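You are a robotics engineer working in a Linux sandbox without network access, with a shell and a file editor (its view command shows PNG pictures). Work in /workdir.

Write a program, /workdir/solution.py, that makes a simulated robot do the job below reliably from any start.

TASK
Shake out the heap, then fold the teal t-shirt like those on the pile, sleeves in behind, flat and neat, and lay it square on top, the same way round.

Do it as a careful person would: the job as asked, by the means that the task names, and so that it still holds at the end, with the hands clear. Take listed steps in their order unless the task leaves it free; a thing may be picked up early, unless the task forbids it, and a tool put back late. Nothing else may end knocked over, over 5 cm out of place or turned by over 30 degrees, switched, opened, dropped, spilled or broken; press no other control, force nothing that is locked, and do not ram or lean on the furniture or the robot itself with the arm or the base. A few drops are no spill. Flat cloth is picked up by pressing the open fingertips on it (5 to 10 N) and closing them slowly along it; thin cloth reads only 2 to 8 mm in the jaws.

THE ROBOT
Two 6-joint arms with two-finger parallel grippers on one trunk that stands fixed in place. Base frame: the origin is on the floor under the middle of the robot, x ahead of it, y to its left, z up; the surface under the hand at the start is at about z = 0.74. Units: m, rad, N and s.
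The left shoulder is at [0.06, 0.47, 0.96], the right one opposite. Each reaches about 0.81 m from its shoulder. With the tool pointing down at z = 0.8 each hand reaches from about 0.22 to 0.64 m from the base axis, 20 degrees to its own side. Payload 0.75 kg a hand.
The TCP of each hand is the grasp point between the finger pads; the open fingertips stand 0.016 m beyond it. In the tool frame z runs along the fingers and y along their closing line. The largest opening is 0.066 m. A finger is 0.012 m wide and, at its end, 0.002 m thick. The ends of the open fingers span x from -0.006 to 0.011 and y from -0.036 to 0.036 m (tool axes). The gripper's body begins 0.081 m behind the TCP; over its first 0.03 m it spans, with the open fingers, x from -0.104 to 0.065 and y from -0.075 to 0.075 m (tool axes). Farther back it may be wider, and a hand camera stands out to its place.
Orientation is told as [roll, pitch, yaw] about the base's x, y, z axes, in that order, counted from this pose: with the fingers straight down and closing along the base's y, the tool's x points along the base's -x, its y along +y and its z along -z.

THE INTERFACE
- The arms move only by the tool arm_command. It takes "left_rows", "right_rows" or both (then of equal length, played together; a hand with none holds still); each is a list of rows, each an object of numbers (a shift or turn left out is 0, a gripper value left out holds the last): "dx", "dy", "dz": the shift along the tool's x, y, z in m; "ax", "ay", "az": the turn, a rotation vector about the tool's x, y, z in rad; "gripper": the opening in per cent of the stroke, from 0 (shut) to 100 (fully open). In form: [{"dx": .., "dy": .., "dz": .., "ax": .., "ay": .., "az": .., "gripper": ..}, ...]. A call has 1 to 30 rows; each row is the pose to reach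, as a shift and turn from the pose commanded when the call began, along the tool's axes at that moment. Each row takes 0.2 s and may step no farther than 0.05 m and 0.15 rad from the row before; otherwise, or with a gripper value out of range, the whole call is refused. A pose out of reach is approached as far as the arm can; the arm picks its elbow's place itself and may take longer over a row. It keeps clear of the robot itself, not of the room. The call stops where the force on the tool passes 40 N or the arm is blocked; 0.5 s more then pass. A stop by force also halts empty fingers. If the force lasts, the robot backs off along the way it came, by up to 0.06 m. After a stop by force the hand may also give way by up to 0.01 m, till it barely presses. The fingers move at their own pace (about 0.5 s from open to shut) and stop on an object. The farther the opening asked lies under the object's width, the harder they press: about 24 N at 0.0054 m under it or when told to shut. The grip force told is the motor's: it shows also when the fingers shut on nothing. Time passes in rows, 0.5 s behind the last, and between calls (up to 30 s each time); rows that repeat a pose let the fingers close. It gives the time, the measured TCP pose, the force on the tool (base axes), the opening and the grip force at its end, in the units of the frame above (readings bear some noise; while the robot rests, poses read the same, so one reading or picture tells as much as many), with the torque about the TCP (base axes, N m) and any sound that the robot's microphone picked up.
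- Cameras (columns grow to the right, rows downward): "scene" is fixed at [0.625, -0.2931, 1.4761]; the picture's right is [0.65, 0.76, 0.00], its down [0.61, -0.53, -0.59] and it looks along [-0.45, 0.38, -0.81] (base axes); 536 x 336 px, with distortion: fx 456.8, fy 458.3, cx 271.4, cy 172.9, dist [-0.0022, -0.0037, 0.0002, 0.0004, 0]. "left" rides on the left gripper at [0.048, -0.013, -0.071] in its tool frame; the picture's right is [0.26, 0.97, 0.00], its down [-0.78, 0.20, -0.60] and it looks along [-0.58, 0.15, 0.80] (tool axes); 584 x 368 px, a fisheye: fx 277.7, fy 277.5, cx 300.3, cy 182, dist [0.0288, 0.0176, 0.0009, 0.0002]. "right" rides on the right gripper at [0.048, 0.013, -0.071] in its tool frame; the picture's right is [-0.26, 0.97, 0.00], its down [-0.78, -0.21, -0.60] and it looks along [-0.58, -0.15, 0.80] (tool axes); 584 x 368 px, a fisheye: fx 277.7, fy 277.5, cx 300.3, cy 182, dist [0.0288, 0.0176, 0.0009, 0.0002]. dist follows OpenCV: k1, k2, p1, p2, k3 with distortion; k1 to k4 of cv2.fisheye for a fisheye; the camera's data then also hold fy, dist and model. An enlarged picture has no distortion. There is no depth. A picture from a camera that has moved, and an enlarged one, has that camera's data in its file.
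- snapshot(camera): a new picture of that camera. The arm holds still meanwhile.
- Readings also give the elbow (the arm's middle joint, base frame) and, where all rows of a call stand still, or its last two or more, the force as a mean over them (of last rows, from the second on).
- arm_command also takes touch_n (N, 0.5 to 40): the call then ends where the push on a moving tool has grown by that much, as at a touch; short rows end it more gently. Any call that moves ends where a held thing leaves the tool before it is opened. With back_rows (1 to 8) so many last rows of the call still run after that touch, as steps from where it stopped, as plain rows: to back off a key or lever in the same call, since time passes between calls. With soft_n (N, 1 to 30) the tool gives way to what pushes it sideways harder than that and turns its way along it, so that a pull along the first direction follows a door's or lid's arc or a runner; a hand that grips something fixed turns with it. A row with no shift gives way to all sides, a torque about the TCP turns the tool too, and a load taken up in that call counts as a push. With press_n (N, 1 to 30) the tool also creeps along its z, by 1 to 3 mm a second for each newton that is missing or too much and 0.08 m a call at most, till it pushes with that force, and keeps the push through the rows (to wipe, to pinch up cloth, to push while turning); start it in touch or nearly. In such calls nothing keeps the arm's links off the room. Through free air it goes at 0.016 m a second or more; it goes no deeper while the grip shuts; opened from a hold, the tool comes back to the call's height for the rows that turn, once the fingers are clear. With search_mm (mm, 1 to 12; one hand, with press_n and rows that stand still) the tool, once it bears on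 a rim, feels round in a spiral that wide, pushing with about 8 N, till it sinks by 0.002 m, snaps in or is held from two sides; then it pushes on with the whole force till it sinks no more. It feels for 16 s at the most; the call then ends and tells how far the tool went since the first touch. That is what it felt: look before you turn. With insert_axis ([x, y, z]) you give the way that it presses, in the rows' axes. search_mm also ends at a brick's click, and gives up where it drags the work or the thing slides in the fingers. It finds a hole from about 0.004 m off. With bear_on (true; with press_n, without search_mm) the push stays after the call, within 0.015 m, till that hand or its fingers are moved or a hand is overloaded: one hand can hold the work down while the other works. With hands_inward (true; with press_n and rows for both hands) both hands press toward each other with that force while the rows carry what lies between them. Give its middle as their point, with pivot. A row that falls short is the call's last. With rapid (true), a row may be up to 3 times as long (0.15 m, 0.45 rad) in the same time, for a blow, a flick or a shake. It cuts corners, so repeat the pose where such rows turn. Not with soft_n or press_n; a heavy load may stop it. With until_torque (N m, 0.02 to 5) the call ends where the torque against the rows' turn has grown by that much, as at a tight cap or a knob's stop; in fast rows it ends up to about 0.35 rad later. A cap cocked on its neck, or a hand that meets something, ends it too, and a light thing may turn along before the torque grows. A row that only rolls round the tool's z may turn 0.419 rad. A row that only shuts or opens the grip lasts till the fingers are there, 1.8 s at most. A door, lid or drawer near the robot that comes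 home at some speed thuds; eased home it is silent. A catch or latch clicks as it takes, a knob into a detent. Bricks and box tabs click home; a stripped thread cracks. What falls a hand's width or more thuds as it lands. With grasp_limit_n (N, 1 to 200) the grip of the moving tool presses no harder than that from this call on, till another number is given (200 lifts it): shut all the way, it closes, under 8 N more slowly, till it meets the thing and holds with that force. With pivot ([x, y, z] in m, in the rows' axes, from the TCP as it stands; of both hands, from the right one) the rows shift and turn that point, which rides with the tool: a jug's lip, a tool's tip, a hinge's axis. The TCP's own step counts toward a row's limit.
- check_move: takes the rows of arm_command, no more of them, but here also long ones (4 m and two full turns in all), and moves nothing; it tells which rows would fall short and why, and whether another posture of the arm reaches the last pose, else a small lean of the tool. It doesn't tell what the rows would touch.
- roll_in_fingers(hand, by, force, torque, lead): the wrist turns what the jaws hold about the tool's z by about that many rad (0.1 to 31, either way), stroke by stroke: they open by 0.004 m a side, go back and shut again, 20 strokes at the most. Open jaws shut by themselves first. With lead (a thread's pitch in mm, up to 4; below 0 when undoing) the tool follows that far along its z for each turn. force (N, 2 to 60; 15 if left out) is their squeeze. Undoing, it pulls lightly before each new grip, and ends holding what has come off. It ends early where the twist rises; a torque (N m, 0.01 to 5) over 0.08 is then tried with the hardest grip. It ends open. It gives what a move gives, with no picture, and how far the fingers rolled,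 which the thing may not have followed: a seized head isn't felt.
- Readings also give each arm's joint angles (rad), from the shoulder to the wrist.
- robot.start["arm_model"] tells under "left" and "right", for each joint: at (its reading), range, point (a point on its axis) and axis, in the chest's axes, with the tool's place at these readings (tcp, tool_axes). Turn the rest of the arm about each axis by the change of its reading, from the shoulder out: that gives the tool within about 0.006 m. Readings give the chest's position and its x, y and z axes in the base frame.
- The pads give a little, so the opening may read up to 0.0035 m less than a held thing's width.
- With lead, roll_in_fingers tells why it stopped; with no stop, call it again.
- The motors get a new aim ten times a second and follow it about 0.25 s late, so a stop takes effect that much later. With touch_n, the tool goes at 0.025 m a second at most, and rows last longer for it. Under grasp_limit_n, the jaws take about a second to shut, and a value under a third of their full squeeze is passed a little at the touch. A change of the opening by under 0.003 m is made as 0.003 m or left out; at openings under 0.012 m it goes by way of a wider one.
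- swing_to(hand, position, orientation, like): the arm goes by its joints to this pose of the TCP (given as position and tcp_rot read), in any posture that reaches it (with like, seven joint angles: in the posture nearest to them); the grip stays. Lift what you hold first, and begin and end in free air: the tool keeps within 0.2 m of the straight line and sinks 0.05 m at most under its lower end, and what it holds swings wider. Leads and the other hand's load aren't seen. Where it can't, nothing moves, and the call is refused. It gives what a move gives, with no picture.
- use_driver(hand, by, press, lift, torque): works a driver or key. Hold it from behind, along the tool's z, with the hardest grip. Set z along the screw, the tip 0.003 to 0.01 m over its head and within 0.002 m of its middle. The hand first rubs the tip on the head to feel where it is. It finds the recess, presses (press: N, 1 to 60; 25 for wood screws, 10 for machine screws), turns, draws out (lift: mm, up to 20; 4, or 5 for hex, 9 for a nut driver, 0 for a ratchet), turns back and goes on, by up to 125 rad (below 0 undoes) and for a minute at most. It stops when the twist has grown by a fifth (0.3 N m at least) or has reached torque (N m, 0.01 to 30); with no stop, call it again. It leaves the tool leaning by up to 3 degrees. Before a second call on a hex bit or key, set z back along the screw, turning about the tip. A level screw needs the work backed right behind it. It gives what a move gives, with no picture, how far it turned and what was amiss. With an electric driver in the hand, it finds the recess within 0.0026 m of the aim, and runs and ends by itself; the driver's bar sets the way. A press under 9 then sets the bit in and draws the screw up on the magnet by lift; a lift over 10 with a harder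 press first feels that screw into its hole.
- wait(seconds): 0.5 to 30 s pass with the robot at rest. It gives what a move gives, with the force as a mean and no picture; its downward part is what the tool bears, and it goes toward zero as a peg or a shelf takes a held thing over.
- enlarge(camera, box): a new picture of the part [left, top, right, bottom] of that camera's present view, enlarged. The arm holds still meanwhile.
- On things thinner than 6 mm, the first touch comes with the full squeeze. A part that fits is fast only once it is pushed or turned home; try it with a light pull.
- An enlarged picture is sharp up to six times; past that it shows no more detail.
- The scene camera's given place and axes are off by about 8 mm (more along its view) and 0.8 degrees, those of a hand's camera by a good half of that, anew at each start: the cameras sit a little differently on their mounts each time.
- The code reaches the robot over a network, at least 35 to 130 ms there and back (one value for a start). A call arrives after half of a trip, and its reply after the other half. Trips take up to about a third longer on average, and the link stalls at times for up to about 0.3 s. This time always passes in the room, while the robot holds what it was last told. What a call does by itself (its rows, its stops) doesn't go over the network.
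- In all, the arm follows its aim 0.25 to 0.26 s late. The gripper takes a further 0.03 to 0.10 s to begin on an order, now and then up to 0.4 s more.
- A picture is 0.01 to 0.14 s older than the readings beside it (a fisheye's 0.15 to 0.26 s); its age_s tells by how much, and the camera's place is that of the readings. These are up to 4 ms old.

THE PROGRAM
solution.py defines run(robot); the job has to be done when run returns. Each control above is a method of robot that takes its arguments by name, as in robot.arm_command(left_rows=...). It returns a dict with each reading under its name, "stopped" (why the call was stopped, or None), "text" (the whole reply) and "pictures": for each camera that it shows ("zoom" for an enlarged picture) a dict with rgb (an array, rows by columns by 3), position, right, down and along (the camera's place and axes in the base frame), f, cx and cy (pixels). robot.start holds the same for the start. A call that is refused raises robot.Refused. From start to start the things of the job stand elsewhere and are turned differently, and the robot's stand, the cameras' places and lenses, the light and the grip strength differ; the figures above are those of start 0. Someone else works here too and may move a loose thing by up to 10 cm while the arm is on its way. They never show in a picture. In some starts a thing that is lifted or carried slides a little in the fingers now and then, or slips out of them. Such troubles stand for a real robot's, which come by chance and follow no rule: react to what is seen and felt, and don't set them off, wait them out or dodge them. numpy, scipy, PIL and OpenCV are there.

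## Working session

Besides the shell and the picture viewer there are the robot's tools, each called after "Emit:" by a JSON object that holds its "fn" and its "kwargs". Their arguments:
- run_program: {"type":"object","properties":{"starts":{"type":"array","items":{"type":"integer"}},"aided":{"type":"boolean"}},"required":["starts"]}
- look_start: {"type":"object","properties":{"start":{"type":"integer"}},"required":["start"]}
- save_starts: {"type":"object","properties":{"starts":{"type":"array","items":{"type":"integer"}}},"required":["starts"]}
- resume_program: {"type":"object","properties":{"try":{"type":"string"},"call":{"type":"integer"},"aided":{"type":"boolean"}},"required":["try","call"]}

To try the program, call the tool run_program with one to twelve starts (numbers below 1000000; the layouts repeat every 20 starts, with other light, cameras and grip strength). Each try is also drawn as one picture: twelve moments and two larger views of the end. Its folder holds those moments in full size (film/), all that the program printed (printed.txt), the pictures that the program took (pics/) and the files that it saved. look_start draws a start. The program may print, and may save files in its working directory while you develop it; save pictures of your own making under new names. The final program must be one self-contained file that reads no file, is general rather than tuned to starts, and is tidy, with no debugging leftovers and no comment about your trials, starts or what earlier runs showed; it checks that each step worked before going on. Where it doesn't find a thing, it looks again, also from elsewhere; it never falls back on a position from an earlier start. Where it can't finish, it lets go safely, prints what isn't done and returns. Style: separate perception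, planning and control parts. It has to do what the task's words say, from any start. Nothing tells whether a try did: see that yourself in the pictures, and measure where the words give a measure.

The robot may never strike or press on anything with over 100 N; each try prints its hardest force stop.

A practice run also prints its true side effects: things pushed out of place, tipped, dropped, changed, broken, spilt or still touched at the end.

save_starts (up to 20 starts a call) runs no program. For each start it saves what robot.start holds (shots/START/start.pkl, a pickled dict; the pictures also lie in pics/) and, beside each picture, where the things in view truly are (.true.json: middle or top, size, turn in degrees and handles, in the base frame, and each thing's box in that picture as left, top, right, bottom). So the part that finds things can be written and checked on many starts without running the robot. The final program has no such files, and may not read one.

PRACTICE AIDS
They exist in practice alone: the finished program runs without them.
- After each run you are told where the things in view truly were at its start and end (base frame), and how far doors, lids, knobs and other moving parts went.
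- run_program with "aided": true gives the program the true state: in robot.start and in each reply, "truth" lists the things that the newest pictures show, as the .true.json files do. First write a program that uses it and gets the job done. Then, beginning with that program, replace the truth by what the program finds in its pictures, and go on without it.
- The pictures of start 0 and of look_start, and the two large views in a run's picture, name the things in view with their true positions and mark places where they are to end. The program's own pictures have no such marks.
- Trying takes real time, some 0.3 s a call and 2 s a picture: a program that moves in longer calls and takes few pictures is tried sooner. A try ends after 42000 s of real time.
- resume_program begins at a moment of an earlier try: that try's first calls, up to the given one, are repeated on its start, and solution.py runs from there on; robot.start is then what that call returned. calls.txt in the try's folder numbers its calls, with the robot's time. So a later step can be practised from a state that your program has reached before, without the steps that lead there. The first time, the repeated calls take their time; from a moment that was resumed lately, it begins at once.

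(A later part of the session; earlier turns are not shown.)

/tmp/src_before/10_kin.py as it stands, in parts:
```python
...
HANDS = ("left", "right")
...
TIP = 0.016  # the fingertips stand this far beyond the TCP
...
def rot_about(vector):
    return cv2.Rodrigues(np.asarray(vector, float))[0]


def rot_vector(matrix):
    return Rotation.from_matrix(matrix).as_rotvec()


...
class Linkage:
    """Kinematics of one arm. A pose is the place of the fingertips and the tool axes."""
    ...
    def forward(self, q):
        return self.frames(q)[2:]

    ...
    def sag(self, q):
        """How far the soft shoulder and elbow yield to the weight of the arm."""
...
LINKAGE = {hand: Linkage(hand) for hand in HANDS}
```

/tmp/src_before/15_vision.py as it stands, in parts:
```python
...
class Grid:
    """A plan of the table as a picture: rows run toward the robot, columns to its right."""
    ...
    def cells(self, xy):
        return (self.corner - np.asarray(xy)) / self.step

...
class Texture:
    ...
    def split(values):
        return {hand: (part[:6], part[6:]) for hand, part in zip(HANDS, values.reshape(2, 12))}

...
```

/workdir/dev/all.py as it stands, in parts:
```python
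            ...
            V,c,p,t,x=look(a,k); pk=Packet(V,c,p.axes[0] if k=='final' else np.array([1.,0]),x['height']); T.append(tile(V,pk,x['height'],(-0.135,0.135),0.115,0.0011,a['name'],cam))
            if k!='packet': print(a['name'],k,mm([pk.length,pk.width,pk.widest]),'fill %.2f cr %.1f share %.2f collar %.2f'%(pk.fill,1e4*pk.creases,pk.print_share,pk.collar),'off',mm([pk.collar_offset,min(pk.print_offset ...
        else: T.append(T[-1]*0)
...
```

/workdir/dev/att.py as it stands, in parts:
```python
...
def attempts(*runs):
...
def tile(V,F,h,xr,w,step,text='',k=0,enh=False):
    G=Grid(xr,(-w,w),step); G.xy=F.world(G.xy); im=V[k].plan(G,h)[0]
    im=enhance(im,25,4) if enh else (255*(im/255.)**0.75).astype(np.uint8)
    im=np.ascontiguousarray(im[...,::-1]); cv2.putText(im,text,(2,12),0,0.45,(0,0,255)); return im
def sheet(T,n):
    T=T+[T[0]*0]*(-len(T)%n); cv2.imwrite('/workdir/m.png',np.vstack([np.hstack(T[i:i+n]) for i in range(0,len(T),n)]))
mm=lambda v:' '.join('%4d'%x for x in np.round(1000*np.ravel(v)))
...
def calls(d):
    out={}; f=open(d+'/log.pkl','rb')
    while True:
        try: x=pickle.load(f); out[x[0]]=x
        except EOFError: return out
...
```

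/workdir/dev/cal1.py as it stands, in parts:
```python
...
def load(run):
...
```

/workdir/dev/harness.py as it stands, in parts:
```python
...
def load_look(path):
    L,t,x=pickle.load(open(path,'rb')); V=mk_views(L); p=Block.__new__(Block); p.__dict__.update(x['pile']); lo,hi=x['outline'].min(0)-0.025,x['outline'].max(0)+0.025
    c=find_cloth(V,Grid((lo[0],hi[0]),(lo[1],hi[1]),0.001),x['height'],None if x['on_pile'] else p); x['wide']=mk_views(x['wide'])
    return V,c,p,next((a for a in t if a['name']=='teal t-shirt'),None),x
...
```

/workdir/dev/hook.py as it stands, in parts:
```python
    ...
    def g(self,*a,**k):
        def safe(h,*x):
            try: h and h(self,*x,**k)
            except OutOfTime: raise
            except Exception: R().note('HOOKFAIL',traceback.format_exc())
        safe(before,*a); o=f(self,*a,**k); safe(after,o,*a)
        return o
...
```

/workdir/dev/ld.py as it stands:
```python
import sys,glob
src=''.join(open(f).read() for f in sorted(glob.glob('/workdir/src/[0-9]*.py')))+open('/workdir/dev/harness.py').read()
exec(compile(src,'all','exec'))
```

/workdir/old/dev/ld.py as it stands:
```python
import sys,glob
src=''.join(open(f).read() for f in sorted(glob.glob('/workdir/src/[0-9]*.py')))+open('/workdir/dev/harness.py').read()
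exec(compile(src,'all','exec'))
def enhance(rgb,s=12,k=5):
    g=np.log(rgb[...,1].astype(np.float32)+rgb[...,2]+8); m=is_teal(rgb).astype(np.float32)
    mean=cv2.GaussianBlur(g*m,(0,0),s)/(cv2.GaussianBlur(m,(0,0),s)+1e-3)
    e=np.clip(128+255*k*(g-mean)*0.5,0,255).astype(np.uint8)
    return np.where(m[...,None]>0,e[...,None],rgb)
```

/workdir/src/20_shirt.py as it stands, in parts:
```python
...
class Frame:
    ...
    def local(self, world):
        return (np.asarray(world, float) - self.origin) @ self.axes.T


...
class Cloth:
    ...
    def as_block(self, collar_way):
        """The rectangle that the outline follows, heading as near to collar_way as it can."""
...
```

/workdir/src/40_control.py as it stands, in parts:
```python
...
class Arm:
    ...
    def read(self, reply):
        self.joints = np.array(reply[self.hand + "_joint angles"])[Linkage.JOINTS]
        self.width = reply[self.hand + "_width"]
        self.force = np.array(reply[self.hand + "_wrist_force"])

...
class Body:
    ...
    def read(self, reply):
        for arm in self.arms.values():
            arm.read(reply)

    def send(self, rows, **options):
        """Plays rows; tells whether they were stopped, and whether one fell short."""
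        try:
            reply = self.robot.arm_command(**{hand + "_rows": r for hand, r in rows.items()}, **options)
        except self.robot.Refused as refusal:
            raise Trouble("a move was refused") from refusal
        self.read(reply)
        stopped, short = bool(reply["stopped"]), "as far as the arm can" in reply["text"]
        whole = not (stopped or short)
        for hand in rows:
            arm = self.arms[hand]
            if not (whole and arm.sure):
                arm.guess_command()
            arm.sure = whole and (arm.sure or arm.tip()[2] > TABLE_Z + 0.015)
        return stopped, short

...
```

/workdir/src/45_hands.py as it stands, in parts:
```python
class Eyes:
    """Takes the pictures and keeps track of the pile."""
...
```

```bash
cd /workdir && grep -E "^(12[3-9]|13[0-2]) " runs/061_start126/log.txt | cut -c1-330 | sed 's/arm_command//; s/stops so far: 1//' ; cat > /tmp/q.py <<'EOF'
exec(open('/workdir/dev/att.py').read())
C=calls('/workdir/runs/061_start126')
for n in range(124,133):
    for h in HANDS:
        print(n,h,np.array(C[n][3][h+'_joint angles'])[Linkage.JOINTS],C[n][3][h+'_elbow'],h+'_rows' in C[n][2] and np.round(list(C[n][2][h+'_rows'][-1].values()),3))
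EOF
python3 /tmp/q.py
```

```text
123  t=179.2 real=2 rapid=True | l n=8 [0.3162, -0.174, 0.8143] F=[-1.8, 4.4, 0.1] w=0.0329 | r n=8 [0.5468, -0.3424, 0.8067] F=[0.9, -0.3, 1.3] w=0.0327 
124  t=180.3 real=9  | l n=3 [0.3188, -0.1778, 0.758] F=[-2.7, 4.7, 6.5] w=0.0329 | r n=3 [0.5477, -0.3431, 0.7565] F=[-5.6, -2.9, 14.3] w=0.0332 
125  t=182.5 real=32 grasp_limit_n=25 | l n=1 [0.3218, -0.1784, 0.7582] F=[-1.7, 2.5, 5.7] w=0.0024 | r n=1 [0.5458, -0.3414, 0.7564] F=[-8.5, -2.4, 17.7] w=0.0008 
126  t=185.1 real=36 rapid=True | l n=10 [0.4136, 0.0711, 1.2443] F=[-0.1, -0.4, -0.6] w=0.0022 | r n=10 [0.4285, -0.1867, 1.2573] F=[2.4, 1.4, 0.9] w=0.0003 
127  t=186.0 real=12  | l n=2 [0.4108, 0.0773, 1.2483] F=[3.0, -2.9, 2.2] w=0.0022 | r n=2 [0.4276, -0.1912, 1.2545] F=[2.6, 2.3, 3.2] w=0.0003 
128  t=187.5 real=20 touch_n=4 | l n=4 [0.4052, 0.0986, 1.2506] F=[2.2, -4.4, 2.8] w=0.0022 | r n=4 [0.4253, -0.2095, 1.2512] F=[1.9, 3.9, 3.0] w=0.0003 
129  t=189.1 real=29 rapid=True STOP=stopped in row 4 (right hand): the arm was blocked; the commanded pose is now the measured one | r n=4 [0.3077, -0.3753, 1.1502] F=[-2.4, 1.9, -1.5] w=0.0  ; stopped in row 4 (right hand): the arm was blocked; the commanded pose is now the measured one
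130  t=190.1 real=15  | l n=1 [0.3558, 0.0541, 1.246] F=[-2.0, 2.7, -2.4] w=0.04 | r n=1 [0.3092, -0.3745, 1.1512] F=[-1.3, -0.4, -2.1] w=0.04 
131  t=191.3 real=12  | l n=3 [0.3032, 0.0158, 1.3186] F=[0.9, -1.9, 2.0] w=0.04 | r n=3 [0.3159, -0.3724, 1.2306] F=[-2.2, -0.3, -1.9] w=0.04 
132  t=194.2 real=2 rapid=True | l n=12 [0.2546, 0.1758, 1.3959] F=[0.7, -1.6, 2.5] w=0.0659 | r n=12 [0.2563, -0.2011, 1.3897] F=[-0.4, -1.8, -4.2] w=0.0659 
124 left [ 1.218  1.155  0.787 -0.178  0.562  0.339] [0.163, 0.19, 1.0261] [ 0.039  0.003  0.053 -0.004 -0.    -0.014]
124 right [ 0.246  0.806  1.361  0.026  0.984 -0.878] [0.31, -0.407, 1.125] [ 0.001 -0.002  0.06   0.001  0.002  0.004]
125 left [ 1.215  1.161  0.782 -0.182  0.553  0.347] [0.1638, 0.1901, 1.0249] [0.]
125 right [ 0.25   0.806  1.363  0.03   0.99  -0.876] [0.31, -0.407, 1.125] [0.]
126 left [ 0.829  0.202  0.895  0.045  1.215 -1.124] [0.1399, 0.3831, 1.2419] [-0.181  0.186 -0.512 -0.224 -0.141  1.01 ]
126 right [0.639 0.12  0.864 0.038 1.513 0.443] [0.136, -0.4131, 1.251] [-0.09   0.194 -0.509 -0.014 -0.698  0.859]
127 left [ 0.824  0.173  0.93   0.052  1.197 -1.134] [0.135, 0.3888, 1.2449] [ 0.006 -0.002 -0.005 -0.     0.    -0.   ]
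127 right [0.628 0.099 0.901 0.047 1.501 0.431] [0.1318, -0.417, 1.2529] [ 0.002 -0.011  0.002  0.007  0.013 -0.006]
128 left [ 0.791  0.094  1.028  0.087  1.176 -1.169] [0.1219, 0.408, 1.2528] [ 0.018 -0.004 -0.015  0.     0.     0.   ]
128 right [0.581 0.042 0.991 0.086 1.47  0.382] [0.1202, -0.4301, 1.2572] [ 0.    -0.022 -0.009  0.     0.     0.   ]
129 left [ 0.897  0.099  1.04   0.143  1.164 -1.173] [0.116, 0.4, 1.253] False
129 right [ 0.269 -0.337  1.621  0.131  1.759  0.108] [0.0192, -0.481, 1.2628] [ 0.195 -0.209 -0.058  0.36   0.537  0.251]
130 left [ 0.901  0.101  1.038  0.143  1.164 -1.171] [0.1161, 0.4, 1.2518] [60.606]
130 right [ 0.269 -0.333  1.616  0.131  1.758  0.112] [0.0203, -0.4812, 1.2631] [60.606]
131 left [ 1.086  0.113  0.866 -0.019  1.114 -0.981] [0.103, 0.3871, 1.2512] [-0.088  0.019 -0.049 -0.176 -0.111 -0.004]
131 right [ 0.269 -0.19   1.192  0.147  2.042  0.152] [0.0611, -0.4701, 1.2659] [-0.013  0.011 -0.077  0.     0.007  0.002]
132 left [ 0.55  -0.173  0.948  0.845  1.511  2.173] [0.066, 0.466, 1.2661] [ 0.036  0.003 -0.174 -0.403 -0.375  2.653]
132 right [ 0.653 -0.183  0.834  0.492  1.621  2.34 ] [0.0629, -0.4682, 1.2659] [ 0.017  0.201 -0.136 -0.847  0.301  1.523]
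```

```bash
cd /workdir && grep -h "STOP=" runs/061*/log.txt | grep touch_n | head -1 | sed 's/.*STOP=//' | cut -c1-220; cat > /tmp/q.py <<'EOF'
exec(open('/workdir/dev/att.py').read())
for d in sorted(glob.glob('/workdir/runs/061_start*'))[:8]:
    C=calls(d); S=pickle.load(open(sorted(glob.glob(d+'/state_*.pkl'))[0],'rb'))['arms']
    ns=[n for n in C if C[n][1]=='enlarge' and C[n][2]['camera']=='left'][:26]
    for h in HANDS:
        E=np.array([np.array(C[n-3][3][h+'_joint angles'])[Linkage.JOINTS]+S[h]['offsets']-Eyes.OVERLOOK[h] for n in ns])
        print(d[-3:],h[0],'q0',mm(E[:,0]*0.65))
        print('      q1+',mm(E[:,1]*0.4+E[:,2]*0.3)[1:])
EOF
python3 /tmp/q.py
```

```text
stopped in row 4 (right hand): the force on the tool changed by as much as was asked; the commanded pose now lies on the row's line, as far along as the tool got | l n=4 [0.355, 0.0627, 1.2163] F=[0.2, -0.3, -0.7] w=0.00
120 l q0  -15  -15  -13  -10   -1   -5   -4   -4   -2   -4   -4   -7   -7   -7  -13  -11   -9
      q1+   4    3    3   -4   -6   -5   -3   -3   -6   -7   -7   -5   -5   -6   -6   -6   -2
120 r q0   -7    3    3    2    6   -7   -3   -9   -9  -11   -9   -9   -9   -2   -2   -4   -4
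      q1+   5   -3    0   -7    3   -2   -1   -2   -2   -2   -4   -4   -2    1    1    4    4
121 l q0   -8   -8   -8  -12   -8  -10  -12  -13   -8  -16   -8   -8   -8  -14  -13  -13  -13  -13  -13   -1   -8    5  -13   -4   -8   -8
      q1+   3    3    3   -2   -1   -7   -2   -2   -3   -3   -3   -3   -3   -2   -2   -2   -2   -3   -3   -1    3   -4   -3   -5   -2   -2
121 r q0  -12   -9  -15    5  -12   -6   -1  -15  -15   -9   -6   -6   -6   -4   -2   -2   -9   -3   -6    3   -4   15   -9   -6    3    3
      q1+   5    0   -1   -9    4   -3    1   -3   -3   -5   -2   -2   -2   -4    1    1   -4   -5   -1   -3    4   -3    1   -2    1   -2
122 l q0   -2   -2   -2   -9   -3   -9  -21  -21    2  -17    1    1  -20  -16  -16  -16  -22  -21  -30  -24   -6  -15   -8  -15  -15  -15
      q1+   3    2    2  -10   -3   -4   -2   -2   -1   -6   -3   -4   -3   -3   -3   -3   -7   -4   -6   -3   -7   -5    4    5    5    4
122 r q0    1    8   -9   -7  -19   -3   -3   -5   -5   -3  -13    0    0   -5  -14   -7   -7   -7   -7   -7   -7   -7    4    4    4  -16
      q1+   6   -3  -10    0    3   -5    2   -3   -3   -4   -4   -5   -6   -2    2   -3   -3   -3   -3   -3   -3   -3    5    5    5   -4
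123 l q0   10   11   11    0    3   -9   -9   -1   -1    2  -15  -12  -12  -12  -12   11  -10  -10  -12   -8   -8   -8   -3   -3    2   -3
      q1+   4    4    4    3   -2   -9   -3    5    5    1    3    1   -1   -1   -9   -7   -5   -5   -9   -5   -5   -5   -1   -4  -12   -7
123 r q0  -13    2  -29   21   15  -20    2  -35   17   17  -11  -20  -11    8    8  -18  -20    9    9  -28  -16   -8   -8  -20   -7   -7
      q1+   8    4   -4    1    7   -3    5   -5   -4   -4   -4   -8   -4   -8   -8   -6   -5  -13  -13   -3   -5   -3   -3    1    4    4
124 l q0    8    8    8  -15   -2    1  -13   -7   -7   -8  -32  -10  -10  -10  -10  -10  -10   -6   -4   -9  -22    0  -13
      q1+   2    2    2   -9  -11   -8   -8    3    3   -2   -2   -2   -2   -1   -3   -4   -4   -3    4   -3   -9   -2   -4
124 r q0    4   -2  -13   18  -29    3   -2   -6  -22  -22   -3   -1   -8   -8   -8   -2   -6   -6   -6   -5   -2   -2   -2
      q1+  12    1   -2   -7   -2    0   -3    6   -3   -3    4   -2   -5   -5    3    1    1    1    1   -3    3    3    3
125 l q0    2    2    2    1  -17   -9   -9   -8  -18   -9   -9  -14   -5   -5   -5  -29  -20  -18  -16   -6
      q1+   2    1    1    2    0   -4   -4   -2    1   -6   -6   -2   -1   -1   -1   -1   -3   -7   -7   -1
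125 r q0    7   -1    3   11   -4  -19   -1   -1   -3    9    1    1  -17  -11    4    3    3  -10  -10  -10
      q1+  -1   -9   -9    2   -5    4   -2   -2   -8    1   -9   -9   -2   -3   -3   -3   -3    2    2    2
126 l q0   -1   -1    0   -1   -1  -21   60   58   58   -1  -15  -17    8   -7   -7   -6  -28   -1   -1   -6  -12  -12  -20  -18  -24   11
      q1+   6    6    2    2    1   -2   18   18   18   -7   -3   -4  -11   -7   -7   -7  -10  -16  -16  -13   -4   -4   -5   -7   -9  -11
126 r q0  -21  -18   15    9    7   -1   -8  -13   -1    0    5   -1   -4  -18    5    5  -26  -35    3    3  -20   -2   -2   -3   -2   -2
      q1+   5   -2    0   -4    9    0    3   -3    1    2    3    7    0   -3   -5   -5   -8   -5   -7   -7   -6   -5   -5   -5    2    2
130 l q0   -4   -4   -4  -32   13   -6   -7   -4   -4    7   -5   -5   -6  -12  -10   -8   -1    3    7   -2    1
      q1+   6    6    6   -5   -6   -2   -3   -4   -4   -7   -7   -8   -8   -3   -3   -4   -5   -6   -6   -3   -4
130 r q0    2   20   13   -6  -13  -13   -3   -6  -22  -11  -11  -13  -12  -10  -15  -15  -15  -15  -13  -13  -13
      q1+   5   -5    1   -3   -3    1   -3   -1   -4   -7   -5   -5   -6   -5   -2   -2   -2   -2    2    2    2
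```

```bash
cd /workdir && cat > dev/drift.py <<'EOF'
exec(open('/workdir/dev/att.py').read())
# replay my idea of the command from saved states and compare with the guess from the readings
def apply(cmd,r):
    p,R=cmd; R2=R@rot_about([r.get(a,0.) for a in('ax','ay','az')])
    return (p-TIP*R[:,2]+R@[r.get(a,0.) for a in('dx','dy','dz')]+TIP*R2[:,2],R2)
ALL=[]
for a in attempts(*sys.argv[1:]):
    C=calls(a['d']); n0=a['stages'][0]; S=pickle.load(open(f"{a['d']}/state_{n0}.pkl",'rb'))['arms']; line=a['name']
    for h in HANDS:
        cmd=S[h]['command']; L=LINKAGE[h]; E=[]
        for n in range(n0+1,a.get('final',a['swept'])):
            if C[n][1]=='arm_command' and h+'_rows' in C[n][2]:
                cmd=apply(cmd,C[n][2][h+'_rows'][-1]); q=np.array(C[n][3][h+'_joint angles'])[Linkage.JOINTS]; g=L.forward(q-L.sag(q))
                if 0.77<g[0][2]<1.0: E.append([*(g[0]-cmd[0]),*rot_vector(g[1]@cmd[1].T)])
        line+=f' | {h[0]} {len(E):2d} '+mm(np.mean(E,0))+' sd'+mm(np.std(E,0)[:3]); ALL.append(np.mean(E,0))
    print(line)
ALL=np.array(ALL)
for k in (0,1): print(mm(ALL[k::2].mean(0)),mm(ALL[k::2].std(0)))
EOF
python3 dev/drift.py 061
```

```text
120/0 | l 42    7    1    8   -8  -12    7 sd   3    3    9 | r 24    6   -2    3    3   -5  -10 sd   2    3    8
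121/0 | l 17    8    0    6   -9  -10    9 sd   2    3    9 | r 17    8   -6    1   -2   -6  -14 sd   2    4    9
121/1 | l 49    7    0    8   -9  -14    6 sd   3    3    9 | r 27   10   -4    3    2  -10  -15 sd   2    3    9
122/0 | l 16   10    8    5   -3   -9   20 sd   3    4    8 | r 21   13  -14    2   -4   -8  -32 sd   3    6    9
122/1 | l 41    6    1    7   -7  -13    8 sd   4    3    9 | r 28    6   -4    3    1   -5   -9 sd   3    3    9
123/0 | l 44    8    0    7  -10  -14    7 sd   3    3    8 | r 35   10   -6    5    3  -11  -13 sd   3    4    9
123/1 | l 41    8   -2    5   -8  -15   -1 sd   3    3    8 | r 29    4   -2    3    3   -4   -7 sd   3    4    8
124/0 | l 52    7   -3    8  -14  -12    3 sd   3    3    8 | r 31    7   -4    2    2   -6  -10 sd   3    3    9
125/0 | l 47    5   -1    7  -11   -8    5 sd   3    3    9 | r 27    6   -4    2    0   -9   -8 sd   2    4    9
126/0 | l 46    8    4    9  -11  -10   21 sd   5    3    8 | r 26   10  -10    4   -4   -5  -20 sd   3    5    9
130/0 | l 49    7    1    7   -6  -14    8 sd   4    3    9 | r 24    5   -4    2    0   -3   -9 sd   3    4    9
131/0 | l 48    7   -2    9  -13  -15    6 sd   3    3    8 | r 30    7   -3    5    4   -8  -10 sd   2    4    8
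137/0 | l 45    6    3    4   -7   -8   11 sd   4    3    8 | r 27    8   -4    3    2   -9  -12 sd   3    4    8
138/0 | l 49    6    0    7   -7  -10   10 sd   4    3    8 | r 27    6   -4    4    1   -5   -4 sd   3    3   10
139/0 | l 46    6   -1    8  -13  -12    7 sd   3    3    9 | r 27    8   -3    3    2   -8  -12 sd   3    4    9
   7    1    7   -9  -12    8    1    3    1    3    2    6
   8   -5    3    1   -7  -12    2    3    1    2    2    6
```

```bash
cd /workdir && for s in 123 131; do grep -B15 "could not be pinched" runs/061_start$s/log.txt | grep -v -E "snapshot|enlarge" | cut -c1-210 | sed 's/arm_command//; s/stops so far: 1//; s/real=[0-9]*//'; echo; done; grep -n -E "# (CLAMP|clamped)" -A0 runs/061_start123/log.txt | grep -v '^--' | cut -c1-150
```

```text
  # LOOK 122 area 0.1071 pile [0.473, 0.236, 23.556, 0.211, 0.174, 0.038] truth [0.74, 0.77, [0.363, -0.099, 0.746]] [([0.475, 0.243], -65.0), ([0.482, 0.249], -68.0)] rss 219
  # SHIRT flat True hem True yoke False up False smooth False sleeves [0.027, 0.667] score 0.86 [-0.036, 0.393, 0.445, -0.176, 0.514, -0.281] [0.291, -0.135] met [0.467, 0.714, 0.0] 0.07 0.308 [0.282, -0.168, -
  # LAY hem {'left': [0.549, 0.092], 'right': [0.636, -0.172]} [0.32, 0.26, 1.0, 0.649, -0.018] [-0.658, 0.478]
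123  t=185.7  rapid=True | l n=8 [0.5637, 0.1127, 0.826] F=[-1.3, 0.4, 0.8] w=0.0328 | r n=8 [0.657, -0.2175, 0.8219] F=[-5.8, -2.9, 0.3] w=0.033 
124  t=186.8   | l n=3 [0.5625, 0.1136, 0.7614] F=[-0.2, 0.5, 1.0] w=0.0328 | r n=3 [0.6549, -0.2184, 0.7599] F=[-8.8, -3.8, 7.6] w=0.033 
125  t=187.6   | l n=1 [0.5637, 0.1127, 0.7572] F=[-4.4, 3.1, 6.4] w=0.0328 
126  t=189.2  grasp_limit_n=25 | l n=1 [0.5638, 0.1089, 0.7573] F=[0.8, -0.8, 4.8] w=0.0017 | r n=1 [0.6536, -0.2093, 0.7596] F=[-4.0, -0.7, 5.6] w=0.0 
127  t=190.0  rapid=True | r n=1 [0.6476, -0.2105, 0.8171] F=[5.8, 3.2, -0.4] w=0.0433 
128  t=191.2   | r n=3 [0.6467, -0.211, 0.7599] F=[-8.1, -4.0, 7.7] w=0.043 
129  t=192.9  grasp_limit_n=25 | r n=1 [0.643, -0.1993, 0.7597] F=[-7.5, -0.1, 5.2] w=0.0 
130  t=194.2  rapid=True | r n=1 [0.64, -0.205, 0.8177] F=[5.8, 3.0, -0.9] w=0.0498 
131  t=195.4   | r n=3 [0.641, -0.2045, 0.7616] F=[-4.7, -2.5, 4.9] w=0.0496 
132  t=197.2  grasp_limit_n=25 | r n=1 [0.6401, -0.199, 0.761] F=[-4.7, -0.9, 5.5] w=0.0 
  # TROUBLE <run_path>.Trouble: the cloth could not be pinched

  # LOOK 144 area 0.1139 pile [0.412, 0.294, 13.096, 0.21, 0.174, 0.036] truth [0.79, 0.765, [0.345, -0.062, 0.749]] [([0.416, 0.291], -77.0), ([0.426, 0.304], -80.0)] rss 219
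  # SHIRT flat True hem True yoke False up False smooth False sleeves [0.886, 0.355] score 0.4 [0.105, 0.511, 0.717, -0.7, 0.01, -0.248] [0.625, 0.051] met [0.0, 0.857, 1.0] 0.35 0.308 [0.207, -0.088, -2.944] h
  # LAY hem {'left': [0.576, 0.13], 'right': [0.641, -0.14]} [0.234, 0.16, 1.0, 0.653, -0.024] [-0.582, 0.516]
145  t=210.1  rapid=True | l n=8 [0.5842, 0.145, 0.8252] F=[-4.7, 2.8, -0.4] w=0.034 | r n=8 [0.6507, -0.1899, 0.8167] F=[-4.9, -2.5, -0.3] w=0.032 
146  t=211.3   | l n=3 [0.5864, 0.1442, 0.7621] F=[-0.2, -0.1, 0.8] w=0.034 | r n=3 [0.6523, -0.1893, 0.7567] F=[-8.5, -4.1, 7.4] w=0.032 
147  t=212.0   | l n=1 [0.5879, 0.1432, 0.7591] F=[-4.6, 2.1, 7.7] w=0.034 
148  t=213.8  grasp_limit_n=25 | l n=1 [0.5873, 0.138, 0.7589] F=[-2.1, 0.8, 8.5] w=0.002 | r n=1 [0.6521, -0.1836, 0.7564] F=[-5.3, -1.3, 4.1] w=0.0 
149  t=215.0  rapid=True | r n=1 [0.6456, -0.1866, 0.8119] F=[4.2, 1.7, -1.2] w=0.0428 
150  t=216.4   | r n=3 [0.6475, -0.1857, 0.757] F=[0.1, -0.3, 1.6] w=0.0428 
151  t=217.1   | r n=1 [0.6493, -0.1848, 0.7565] F=[-13.0, -6.2, 12.8] w=0.0425 
152  t=218.9  grasp_limit_n=25 | r n=1 [0.6438, -0.1693, 0.7562] F=[-7.7, -0.7, 9.2] w=0.0 
153  t=220.2  rapid=True | r n=1 [0.6386, -0.1824, 0.8158] F=[5.9, 2.7, -0.8] w=0.05 
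154  t=221.3   | r n=3 [0.6397, -0.1817, 0.7585] F=[-5.8, -3.5, 5.6] w=0.0496 
155  t=226.9  grasp_limit_n=25 | r n=1 [0.6395, -0.1751, 0.7581] F=[0.9, 1.1, 5.0] w=0.0 
  # TROUBLE <run_path>.Trouble: the cloth could not be pinched

446:  # CLAMP [-1.598, 0.85, 0.157] [[0.045, 0.052], [0.045, -0.058]] True
452:  # clamped False [0.0073, 0.0036]
461:  # CLAMP [-1.6, 0.85, 0.145] [[0.035, 0.052], [0.035, -0.051]] True
467:  # clamped True [0.0084, 0.0044]
803:  # CLAMP [-1.588, 0.85, 0.149] [[0.032, 0.05], [0.032, -0.052]] True
808:  # clamped False [0.0071, 0.0036]
817:  # CLAMP [-1.601, 0.85, 0.141] [[0.026, 0.047], [0.026, -0.05]] True
822:  # clamped True [0.0078, 0.0063]
```

```bash
cd /workdir && cat > /tmp/q.py <<'EOF'
exec(open('/workdir/dev/att.py').read())
for d in sorted(glob.glob('/workdir/runs/061_start*')):
    C=calls(d); out=[]
    for n in C:
        if C[n][1]=='arm_command' and 'touch_n' in C[n][2]:
            ask=np.linalg.norm([C[n][2]['left_rows'][-1][k] for k in('dx','dy','dz')])
            got=[np.linalg.norm(np.array(C[n][3][h+'_position'])-C[n-1][3][h+'_position']) for h in HANDS]
            out.append(f"{n}{'S' if C[n][3]['stopped'] else '-'}:{ask*1000:.0f}/{got[0]*1000:.0f},{got[1]*1000:.0f}")
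    print(d[-3:],' '.join(out))
EOF
python3 /tmp/q.py; grep -E "^(10[6-9]|11[0-8]) " runs/061_start123/log.txt | cut -c1-400 | sed 's/arm_command//; s/real=[0-9]*//; s/STOP=[^|]*/STOP/; s/ ; stopped.*//'
```

```text
120 78-:50/43,43 96S:12/9,2 113-:12/11,10 129-:23/21,19
121 79-:50/45,47 97-:12/11,7 114-:12/10,5 131-:23/21,18 314S:50/29,26 332-:23/24,24 349S:12/4,2 367-:32/31,29 384-:19/20,19 401-:23/23,20
122 83S:50/28,24 101-:23/23,25 118-:12/10,10 134-:23/19,16 389S:50/34,28 407S:23/4,3 424S:23/4,1 440-:19/16,8 457-:23/22,19
123 78S:50/17,15 96-:12/10,3 112-:12/9,3 145-:23/24,24 199-:12/12,5 216-:23/23,18 472S:50/25,22 488S:25/10,6 505-:15/16,15 522-:23/21,22 744S:50/28,20
124 78-:50/46,42 96-:12/10,7 114S:12/6,3 131-:12/11,6 148-:23/22,21
125 79S:50/39,39 97-:12/9,7 115-:23/20,20
126 66S:12/4,4 112S:50/30,23 128-:23/22,19 181S:50/24,18 199-:23/27,27 216S:12/3,3 238-:23/22,17
130 79-:50/44,42 96-:12/11,6 114S:12/7,5 132-:12/12,7 149-:23/22,19
131 80S:50/24,26 98-:23/22,20 115-:12/11,2 133-:12/10,4 168-:23/22,20
137 80S:50/37,34 98-:12/10,4 114-:12/9,7 131-:23/23,23
138 89S:50/38,31 107-:23/24,21 123S:26/18,8 141-:23/24,26 158-:12/11,4 174-:12/9,6 192-:23/23,21
139 78-:50/43,43 96-:23/25,23 113S:22/15,10 129-:23/23,23 146S:27/15,12 164S:31/19,17 211-:50/46,44 229-:12/9,7 247-:23/20,19
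106 enlarge t=158.0  camera=right box=[199, 124, 381, 286] 2.96 times; it has an f, cx and cy of its own
107  t=161.6  rapid=True | l n=9 [0.5151, 0.0407, 0.8124] F=[-4.0, 2.6, 0.0] w=0.0325 | r n=9 [0.2887, 0.0472, 0.8062] F=[-2.5, -4.2, 0.1] w=0.033 
108  t=162.8   | l n=3 [0.5178, 0.0381, 0.7535] F=[-4.2, 3.5, 5.2] w=0.0328 | r n=3 [0.2919, 0.0525, 0.7596] F=[-1.6, -3.0, 11.8] w=0.0325 
109  t=164.5  grasp_limit_n=25 | l n=1 [0.5181, 0.0347, 0.753] F=[0.5, 0.3, 5.3] w=0.004 | r n=1 [0.2935, 0.0543, 0.7597] F=[0.8, 1.3, 12.6] w=0.0034 
110  t=167.2  rapid=True | l n=10 [0.3918, 0.0107, 1.2064] F=[1.6, -3.3, -1.5] w=0.0036 | r n=10 [0.452, -0.2267, 1.2211] F=[-1.2, 3.4, -1.1] w=0.0032 
111  t=168.1   | l n=2 [0.3874, 0.0155, 1.2108] F=[3.5, -9.0, 2.2] w=0.0036 | r n=2 [0.4515, -0.2279, 1.221] F=[1.3, 7.5, 2.4] w=0.0032 
112  t=169.5  touch_n=4 | l n=4 [0.3814, 0.0216, 1.21] F=[4.3, -11.3, 2.6] w=0.0038 | r n=4 [0.4531, -0.2295, 1.2185] F=[0.9, 10.6, 2.5] w=0.0032 
113  t=171.8  rapid=True | l n=8 [0.3848, 0.0207, 1.2153] F=[0.3, -4.4, -2.5] w=0.0038 | r n=8 [0.4534, -0.2323, 1.2193] F=[-4.8, 6.5, -3.4] w=0.0032 
114  t=175.1  rapid=True | l n=13 [0.292, 0.0111, 0.7937] F=[3.2, -9.1, 1.0] w=0.0036 | r n=13 [0.3551, -0.2367, 0.7893] F=[0.1, 9.6, -2.6] w=0.0032 
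115  t=176.1   | l n=2 [0.2843, 0.0065, 0.763] F=[1.9, -9.2, 4.8] w=0.0034 | r n=2 [0.3457, -0.2391, 0.7615] F=[-0.9, 7.9, 7.1] w=0.0032 
116  t=177.5   | l n=4 [0.2823, 0.0139, 0.757] F=[0.3, -1.9, 5.4] w=0.0351 | r n=4 [0.3439, -0.2448, 0.7591] F=[-1.0, 2.0, 11.1] w=0.0357 
117  t=178.7   | l n=3 [0.2836, 0.0164, 0.8351] F=[-0.6, -0.5, -1.9] w=0.0357 | r n=3 [0.3428, -0.2486, 0.8359] F=[-0.4, 0.5, -1.8] w=0.0357 
118  t=181.7  rapid=True | l n=12 [0.2968, 0.2141, 1.3985] F=[-1.3, -0.3, -2.7] w=0.0655 | r n=12 [0.2657, -0.2133, 1.3944] F=[0.5, 0.5, 0.7] w=0.0657 
```

```bash
cd /workdir && cat > /tmp/q.py <<'EOF'
exec(open('/workdir/dev/att.py').read())
T=[]
for d in sorted(glob.glob('/workdir/runs/06[01]_start*')):
    C=calls(d); S=pickle.load(open(sorted(glob.glob(d+'/state_*.pkl'))[0],'rb'))['arms']
    for l in open(d+'/log.txt'):
        if '# LOOK' in l: lk=int(l.split()[2])
        if l[0].isdigit(): n=int(l.split()[0])
        if '# clamped' in l:
            V,c,p,t,x=load_look(f'{d}/views_{lk:03d}.pkl'); b=c.as_block(np.array([1.,0]))
            tp={h:b.local(LINKAGE[h].forward(np.array(C[n][3][h+'_joint angles'])[Linkage.JOINTS]+S[h]['offsets'])[0][:2]) for h in HANDS}
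            hem=b.local(np.array(t['own_corners'])[:2,:2]); W=[C[n][3][h+'_width'] for h in HANDS]
            print(d[-12:].replace('_start','/'),mm([b.length]),'tips',mm(tp['left']),mm(tp['right']),'hem',mm(hem),'w',W,'Fz',[C[k][3]['right_wrist_force'][2] for k in (n-2,n-1,n)],round(np.degrees(p.angle)))
            if min(W)<0.0055:
                for k in (1,):
                    im=tile(V,b,0.012,(-0.03,0.13),0.13,0.0007,d[-3:]+str(W),k); G=Grid((-0.03,0.13),(-0.13,0.13),0.0007)
                    for h in HANDS: cv2.circle(im,tuple(int(v) for v in G.cells(tp[h])[::-1]),5,(0,0,255),1)
                    T.append(im)
sheet(T,4)
EOF
python3 /tmp/q.py
```

```text
060/100  231 tips   44   51   45  -57 hem   44   -6   37  -28 w [0.0084, 0.0062] Fz [7.7, 1.7, 3.3] 15
060/101  228 tips   60   51   55  -64 hem   43   16   41   -1 w [0.0084, 0.0051] Fz [11.9, 1.9, 2.5] 5
060/102  223 tips   56   34   58  -41 hem   31    5   32    3 w [0.0086, 0.0062] Fz [9.2, 5.1, 3.0] -34
060/103  222 tips   58   49   57  -69 hem   82    1   57  -34 w [0.007, 0.007] Fz [6.2, 2.4, 3.6] 26
060/105  227 tips   53   42   50  -54 hem   56   -4   55  -46 w [0.0083, 0.0069] Fz [7.6, 2.2, 3.8] 11
060/110  231 tips   46   44   44  -55 hem   54    4   56  -20 w [0.0112, 0.006] Fz [4.0, 5.6, 5.3] 34
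060/119  228 tips   50   48   51  -53 hem   28   17   49  -25 w [0.0056, 0.007] Fz [3.6, 2.5, 5.1] -9
/060/93  226 tips   62   52   57  -69 hem   51   13   35  -30 w [0.008, 0.0052] Fz [5.1, 3.1, 5.5] -16
/060/96  217 tips   56   45   55  -56 hem   48  -11   48  -33 w [0.0084, 0.0072] Fz [5.8, 1.9, 5.6] -22
/060/97  226 tips   57   55   53  -57 hem   49    5   42  -34 w [0.0054, 0.0084] Fz [7.9, 1.6, 3.7] -9
061/120  218 tips   56   47   56  -55 hem   64  -28   46  -38 w [0.0081, 0.0064] Fz [9.8, 0.7, 2.8] 15
061/121  225 tips   55   46   57  -58 hem   46    3   42  -18 w [0.0066, 0.0066] Fz [12.5, 1.5, 2.0] 10
061/122  223 tips   58   44   56  -53 hem   42    2   38  -23 w [0.0074, 0.0086] Fz [7.5, 0.3, 3.5] -17
061/123  225 tips   57   46   55  -69 hem   63    3   50  -38 w [0.0073, 0.0036] Fz [18.4, 1.1, 2.2] 26
061/123  220 tips   46   46   47  -61 hem   65   -4   53  -37 w [0.0084, 0.0044] Fz [10.7, 0.4, 2.8] 26
061/123  233 tips   41   44   38  -57 hem   53   -2   44  -15 w [0.0071, 0.0036] Fz [17.4, 1.4, 1.7] 25
061/123  231 tips   35   40   35  -53 hem   50   -9   39  -23 w [0.0078, 0.0063] Fz [8.4, 4.0, 4.7] 26
061/124  229 tips   45   45   48  -58 hem   48  -14   42  -34 w [0.0082, 0.0038] Fz [12.6, 0.9, 2.3] 21
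061/124  231 tips   35   42   36  -57 hem   46  -18   37  -44 w [0.0105, 0.0067] Fz [3.1, 2.6, 3.4] 21
061/125  220 tips   55   48   59  -57 hem   76    7   64  -29 w [0.0061, 0.0065] Fz [6.6, 1.2, 1.8] -4
061/126  224 tips   59   52   57  -63 hem   59   13   44  -32 w [0.0067, 0.0067] Fz [5.2, 2.9, 4.2] -3
061/130  221 tips   58   43   56  -57 hem   51    6   51  -28 w [0.0088, 0.0075] Fz [8.0, 2.3, 4.1] 33
061/131  226 tips   54   45   53  -55 hem   43  -25   43  -35 w [0.0065, 0.0037] Fz [18.0, 1.8, 2.2] 12
061/131  226 tips   41   40   40  -53 hem   41  -26   39  -43 w [0.0071, 0.0054] Fz [9.3, 1.3, 3.0] 12
061/137  221 tips   58   54   61  -55 hem   51   16   58  -40 w [0.0071, 0.0064] Fz [9.7, 1.9, 2.8] -9
061/138  223 tips   57   48   58  -54 hem   75   25   53  -11 w [0.0088, 0.0078] Fz [5.7, 2.6, 5.3] 27
061/139  219 tips   57   47   60  -54 hem   64   -9   49  -22 w [0.0078, 0.0087] Fz [5.0, 4.1, 4.2] 1
```

View /workdir/m.png

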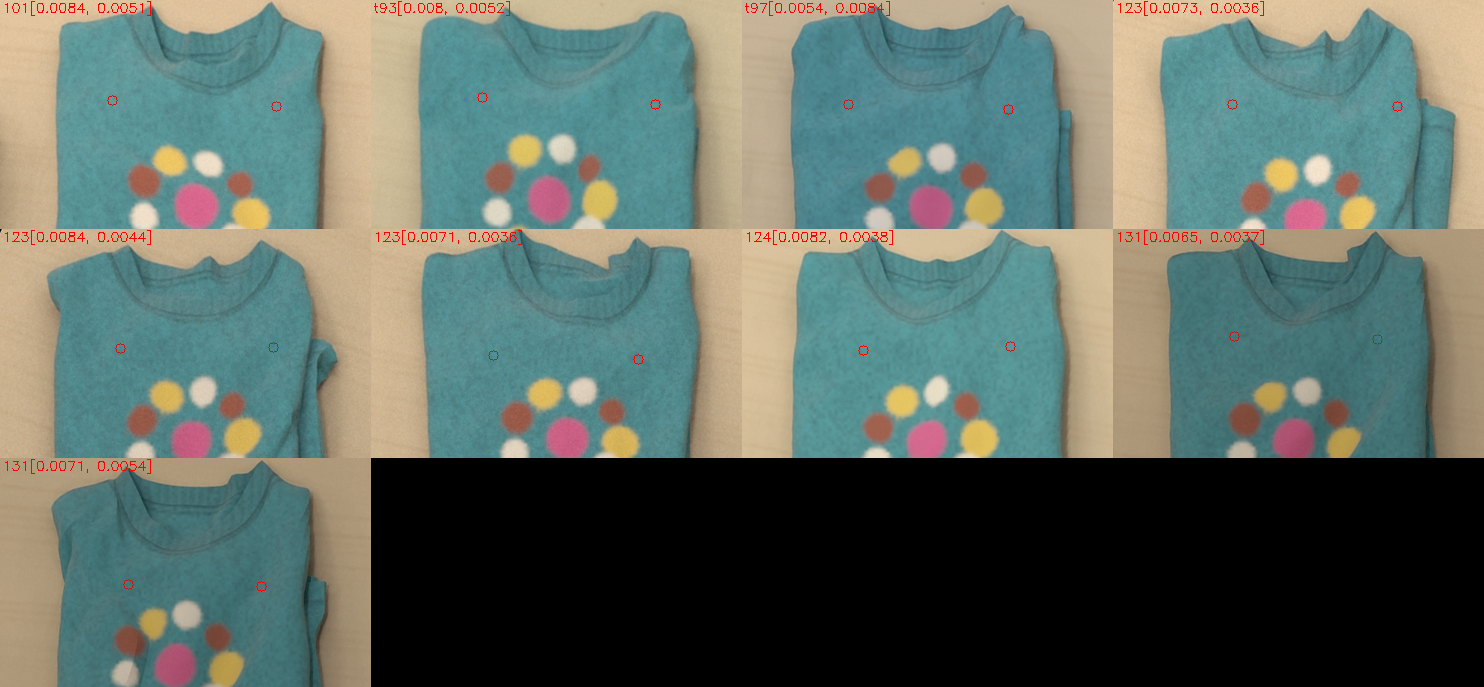

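```bash
cd /workdir && cat > /tmp/q.py <<'EOF'
exec(open('/workdir/dev/att.py').read())
for d in sorted(glob.glob('/workdir/runs/06[01]_start*')):
    C=calls(d); S=pickle.load(open(sorted(glob.glob(d+'/state_*.pkl'))[0],'rb'))['arms']
    for l in open(d+'/log.txt'):
        if '# LOOK' in l: lk=int(l.split()[2])
        if l[0].isdigit(): n=int(l.split()[0])
        if '# clamped' in l:
            s=d[-3:]
            for h in ('right','left'):
                s+=f" | {C[n][3][h+'_width']*1000:4.1f} "; u=''
                for k in range(lk+2,n+1):
                    tip,ax=LINKAGE[h].forward(np.array(C[k][3][h+'_joint angles'])[Linkage.JOINTS]+S[h]['offsets'])
                    if h+'_rows' in C[k][2]: u+=f" z{1000*(tip[2]-0.74-C[k][3][h+'_width']/2*abs(ax[2,1])):.0f}/F{C[k][3][h+'_wrist_force'][2]:.0f}"
                s+=f'{u:36s}'
            print(s)
EOF
python3 /tmp/q.py
```

```text
100 |  6.2  z1/F10 z1/F2 z7/F3                  |  8.4  z3/F0 z1/F3 z1/F16 z6/F2 z10/F3    
101 |  5.1  z1/F12 z6/F2 z10/F2                 |  8.4  z14/F6 z11/F1 z11/F2               
102 |  6.2  z0/F4 z0/F9 z1/F5 z4/F3             |  8.6  z5/F6 z2/F1 z9/F4                  
103 |  7.0  z0/F6 z-0/F2 z5/F4                  |  7.0  z1/F6 z7/F1 z11/F3                 
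105 |  6.9  z0/F8 z1/F2 z5/F4                   |  8.3  z5/F5 z3/F1 z9/F2                  
110 |  6.0  z3/F5 z3/F4 z6/F6 z6/F5             | 11.2  z2/F1 z0/F10 z4/F2 z9/F3 z9/F3     
119 |  7.0  z0/F5 z-1/F2 z4/F5                  |  5.6  z1/F0 z1/F12 z7/F2 z11/F2          
t93 |  5.2  z-0/F7 z-0/F3 z4/F6                 |  8.0  z3/F1 z2/F6 z1/F3 z4/F6            
t96 |  7.2  z-0/F6 z0/F2 z5/F6                  |  8.4  z0/F1 z1/F11 z4/F1 z11/F3          
t97 |  8.4  z1/F9 z2/F2 z6/F4                   |  5.4  z6/F0 z-0/F10 z4/F2 z6/F2          
120 |  6.4  z1/F10 z6/F1 z8/F3                  |  8.1  z2/F5 z5/F1 z10/F2                 
121 |  6.6  z0/F12 z9/F2 z11/F2                 |  6.6  z10/F7 z8/F1 z12/F2                
122 |  8.6  z1/F8 z2/F0 z6/F4                   |  7.4  z8/F5 z3/F1 z8/F2                  
123 |  3.6  z0/F2 z0/F18 z11/F1 z12/F2          |  7.3  z6/F1 z1/F11 z7/F0 z12/F3          
123 |  4.4  z-1/F12 z5/F0 z10/F3                |  8.4  z1/F4 z1/F14 z12/F1 z15/F2         
123 |  3.6  z0/F17 z13/F1 z14/F2                |  7.1  z2/F9 z9/F2 z14/F2                 
123 |  6.3  z3/F8 z3/F4 z6/F5                   |  7.8  z2/F8 z5/F1 z12/F3                 
124 |  3.8  z1/F13 z8/F1 z10/F2                 |  8.2  z0/F5 z6/F0 z11/F3                 
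124 |  6.7  z3/F9 z3/F3 z6/F3 z6/F3             | 10.5  z1/F5 z6/F1 z9/F2 z9/F3            
125 |  6.5  z-0/F7 z0/F1 z5/F2                  |  6.1  z2/F2 z1/F12 z6/F1 z11/F3          
126 |  6.7  z1/F5 z1/F3 z4/F4                   |  6.7  z1/F6 z8/F-0 z11/F2                
130 |  7.5  z3/F8 z3/F2 z6/F4                   |  8.8  z2/F1 z1/F10 z4/F1 z9/F2           
131 |  3.7  z0/F3 z-1/F18 z10/F2 z13/F2         |  6.5  z1/F4 z1/F10 z7/F1 z10/F2          
131 |  5.4  z0/F10 z4/F1 z7/F3                  |  7.1  z0/F2 z0/F9 z5/F1 z10/F3           
137 |  6.4  z-1/F10 z5/F2 z7/F3                 |  7.1  z1/F7 z5/F1 z8/F2                  
138 |  7.8  z4/F6 z4/F3 z5/F5                   |  8.8  z3/F2 z1/F11 z7/F1 z9/F2           
139 |  8.7  z0/F5 z-0/F4 z4/F4                  |  7.8  z7/F5 z6/F1 z10/F2                 
```

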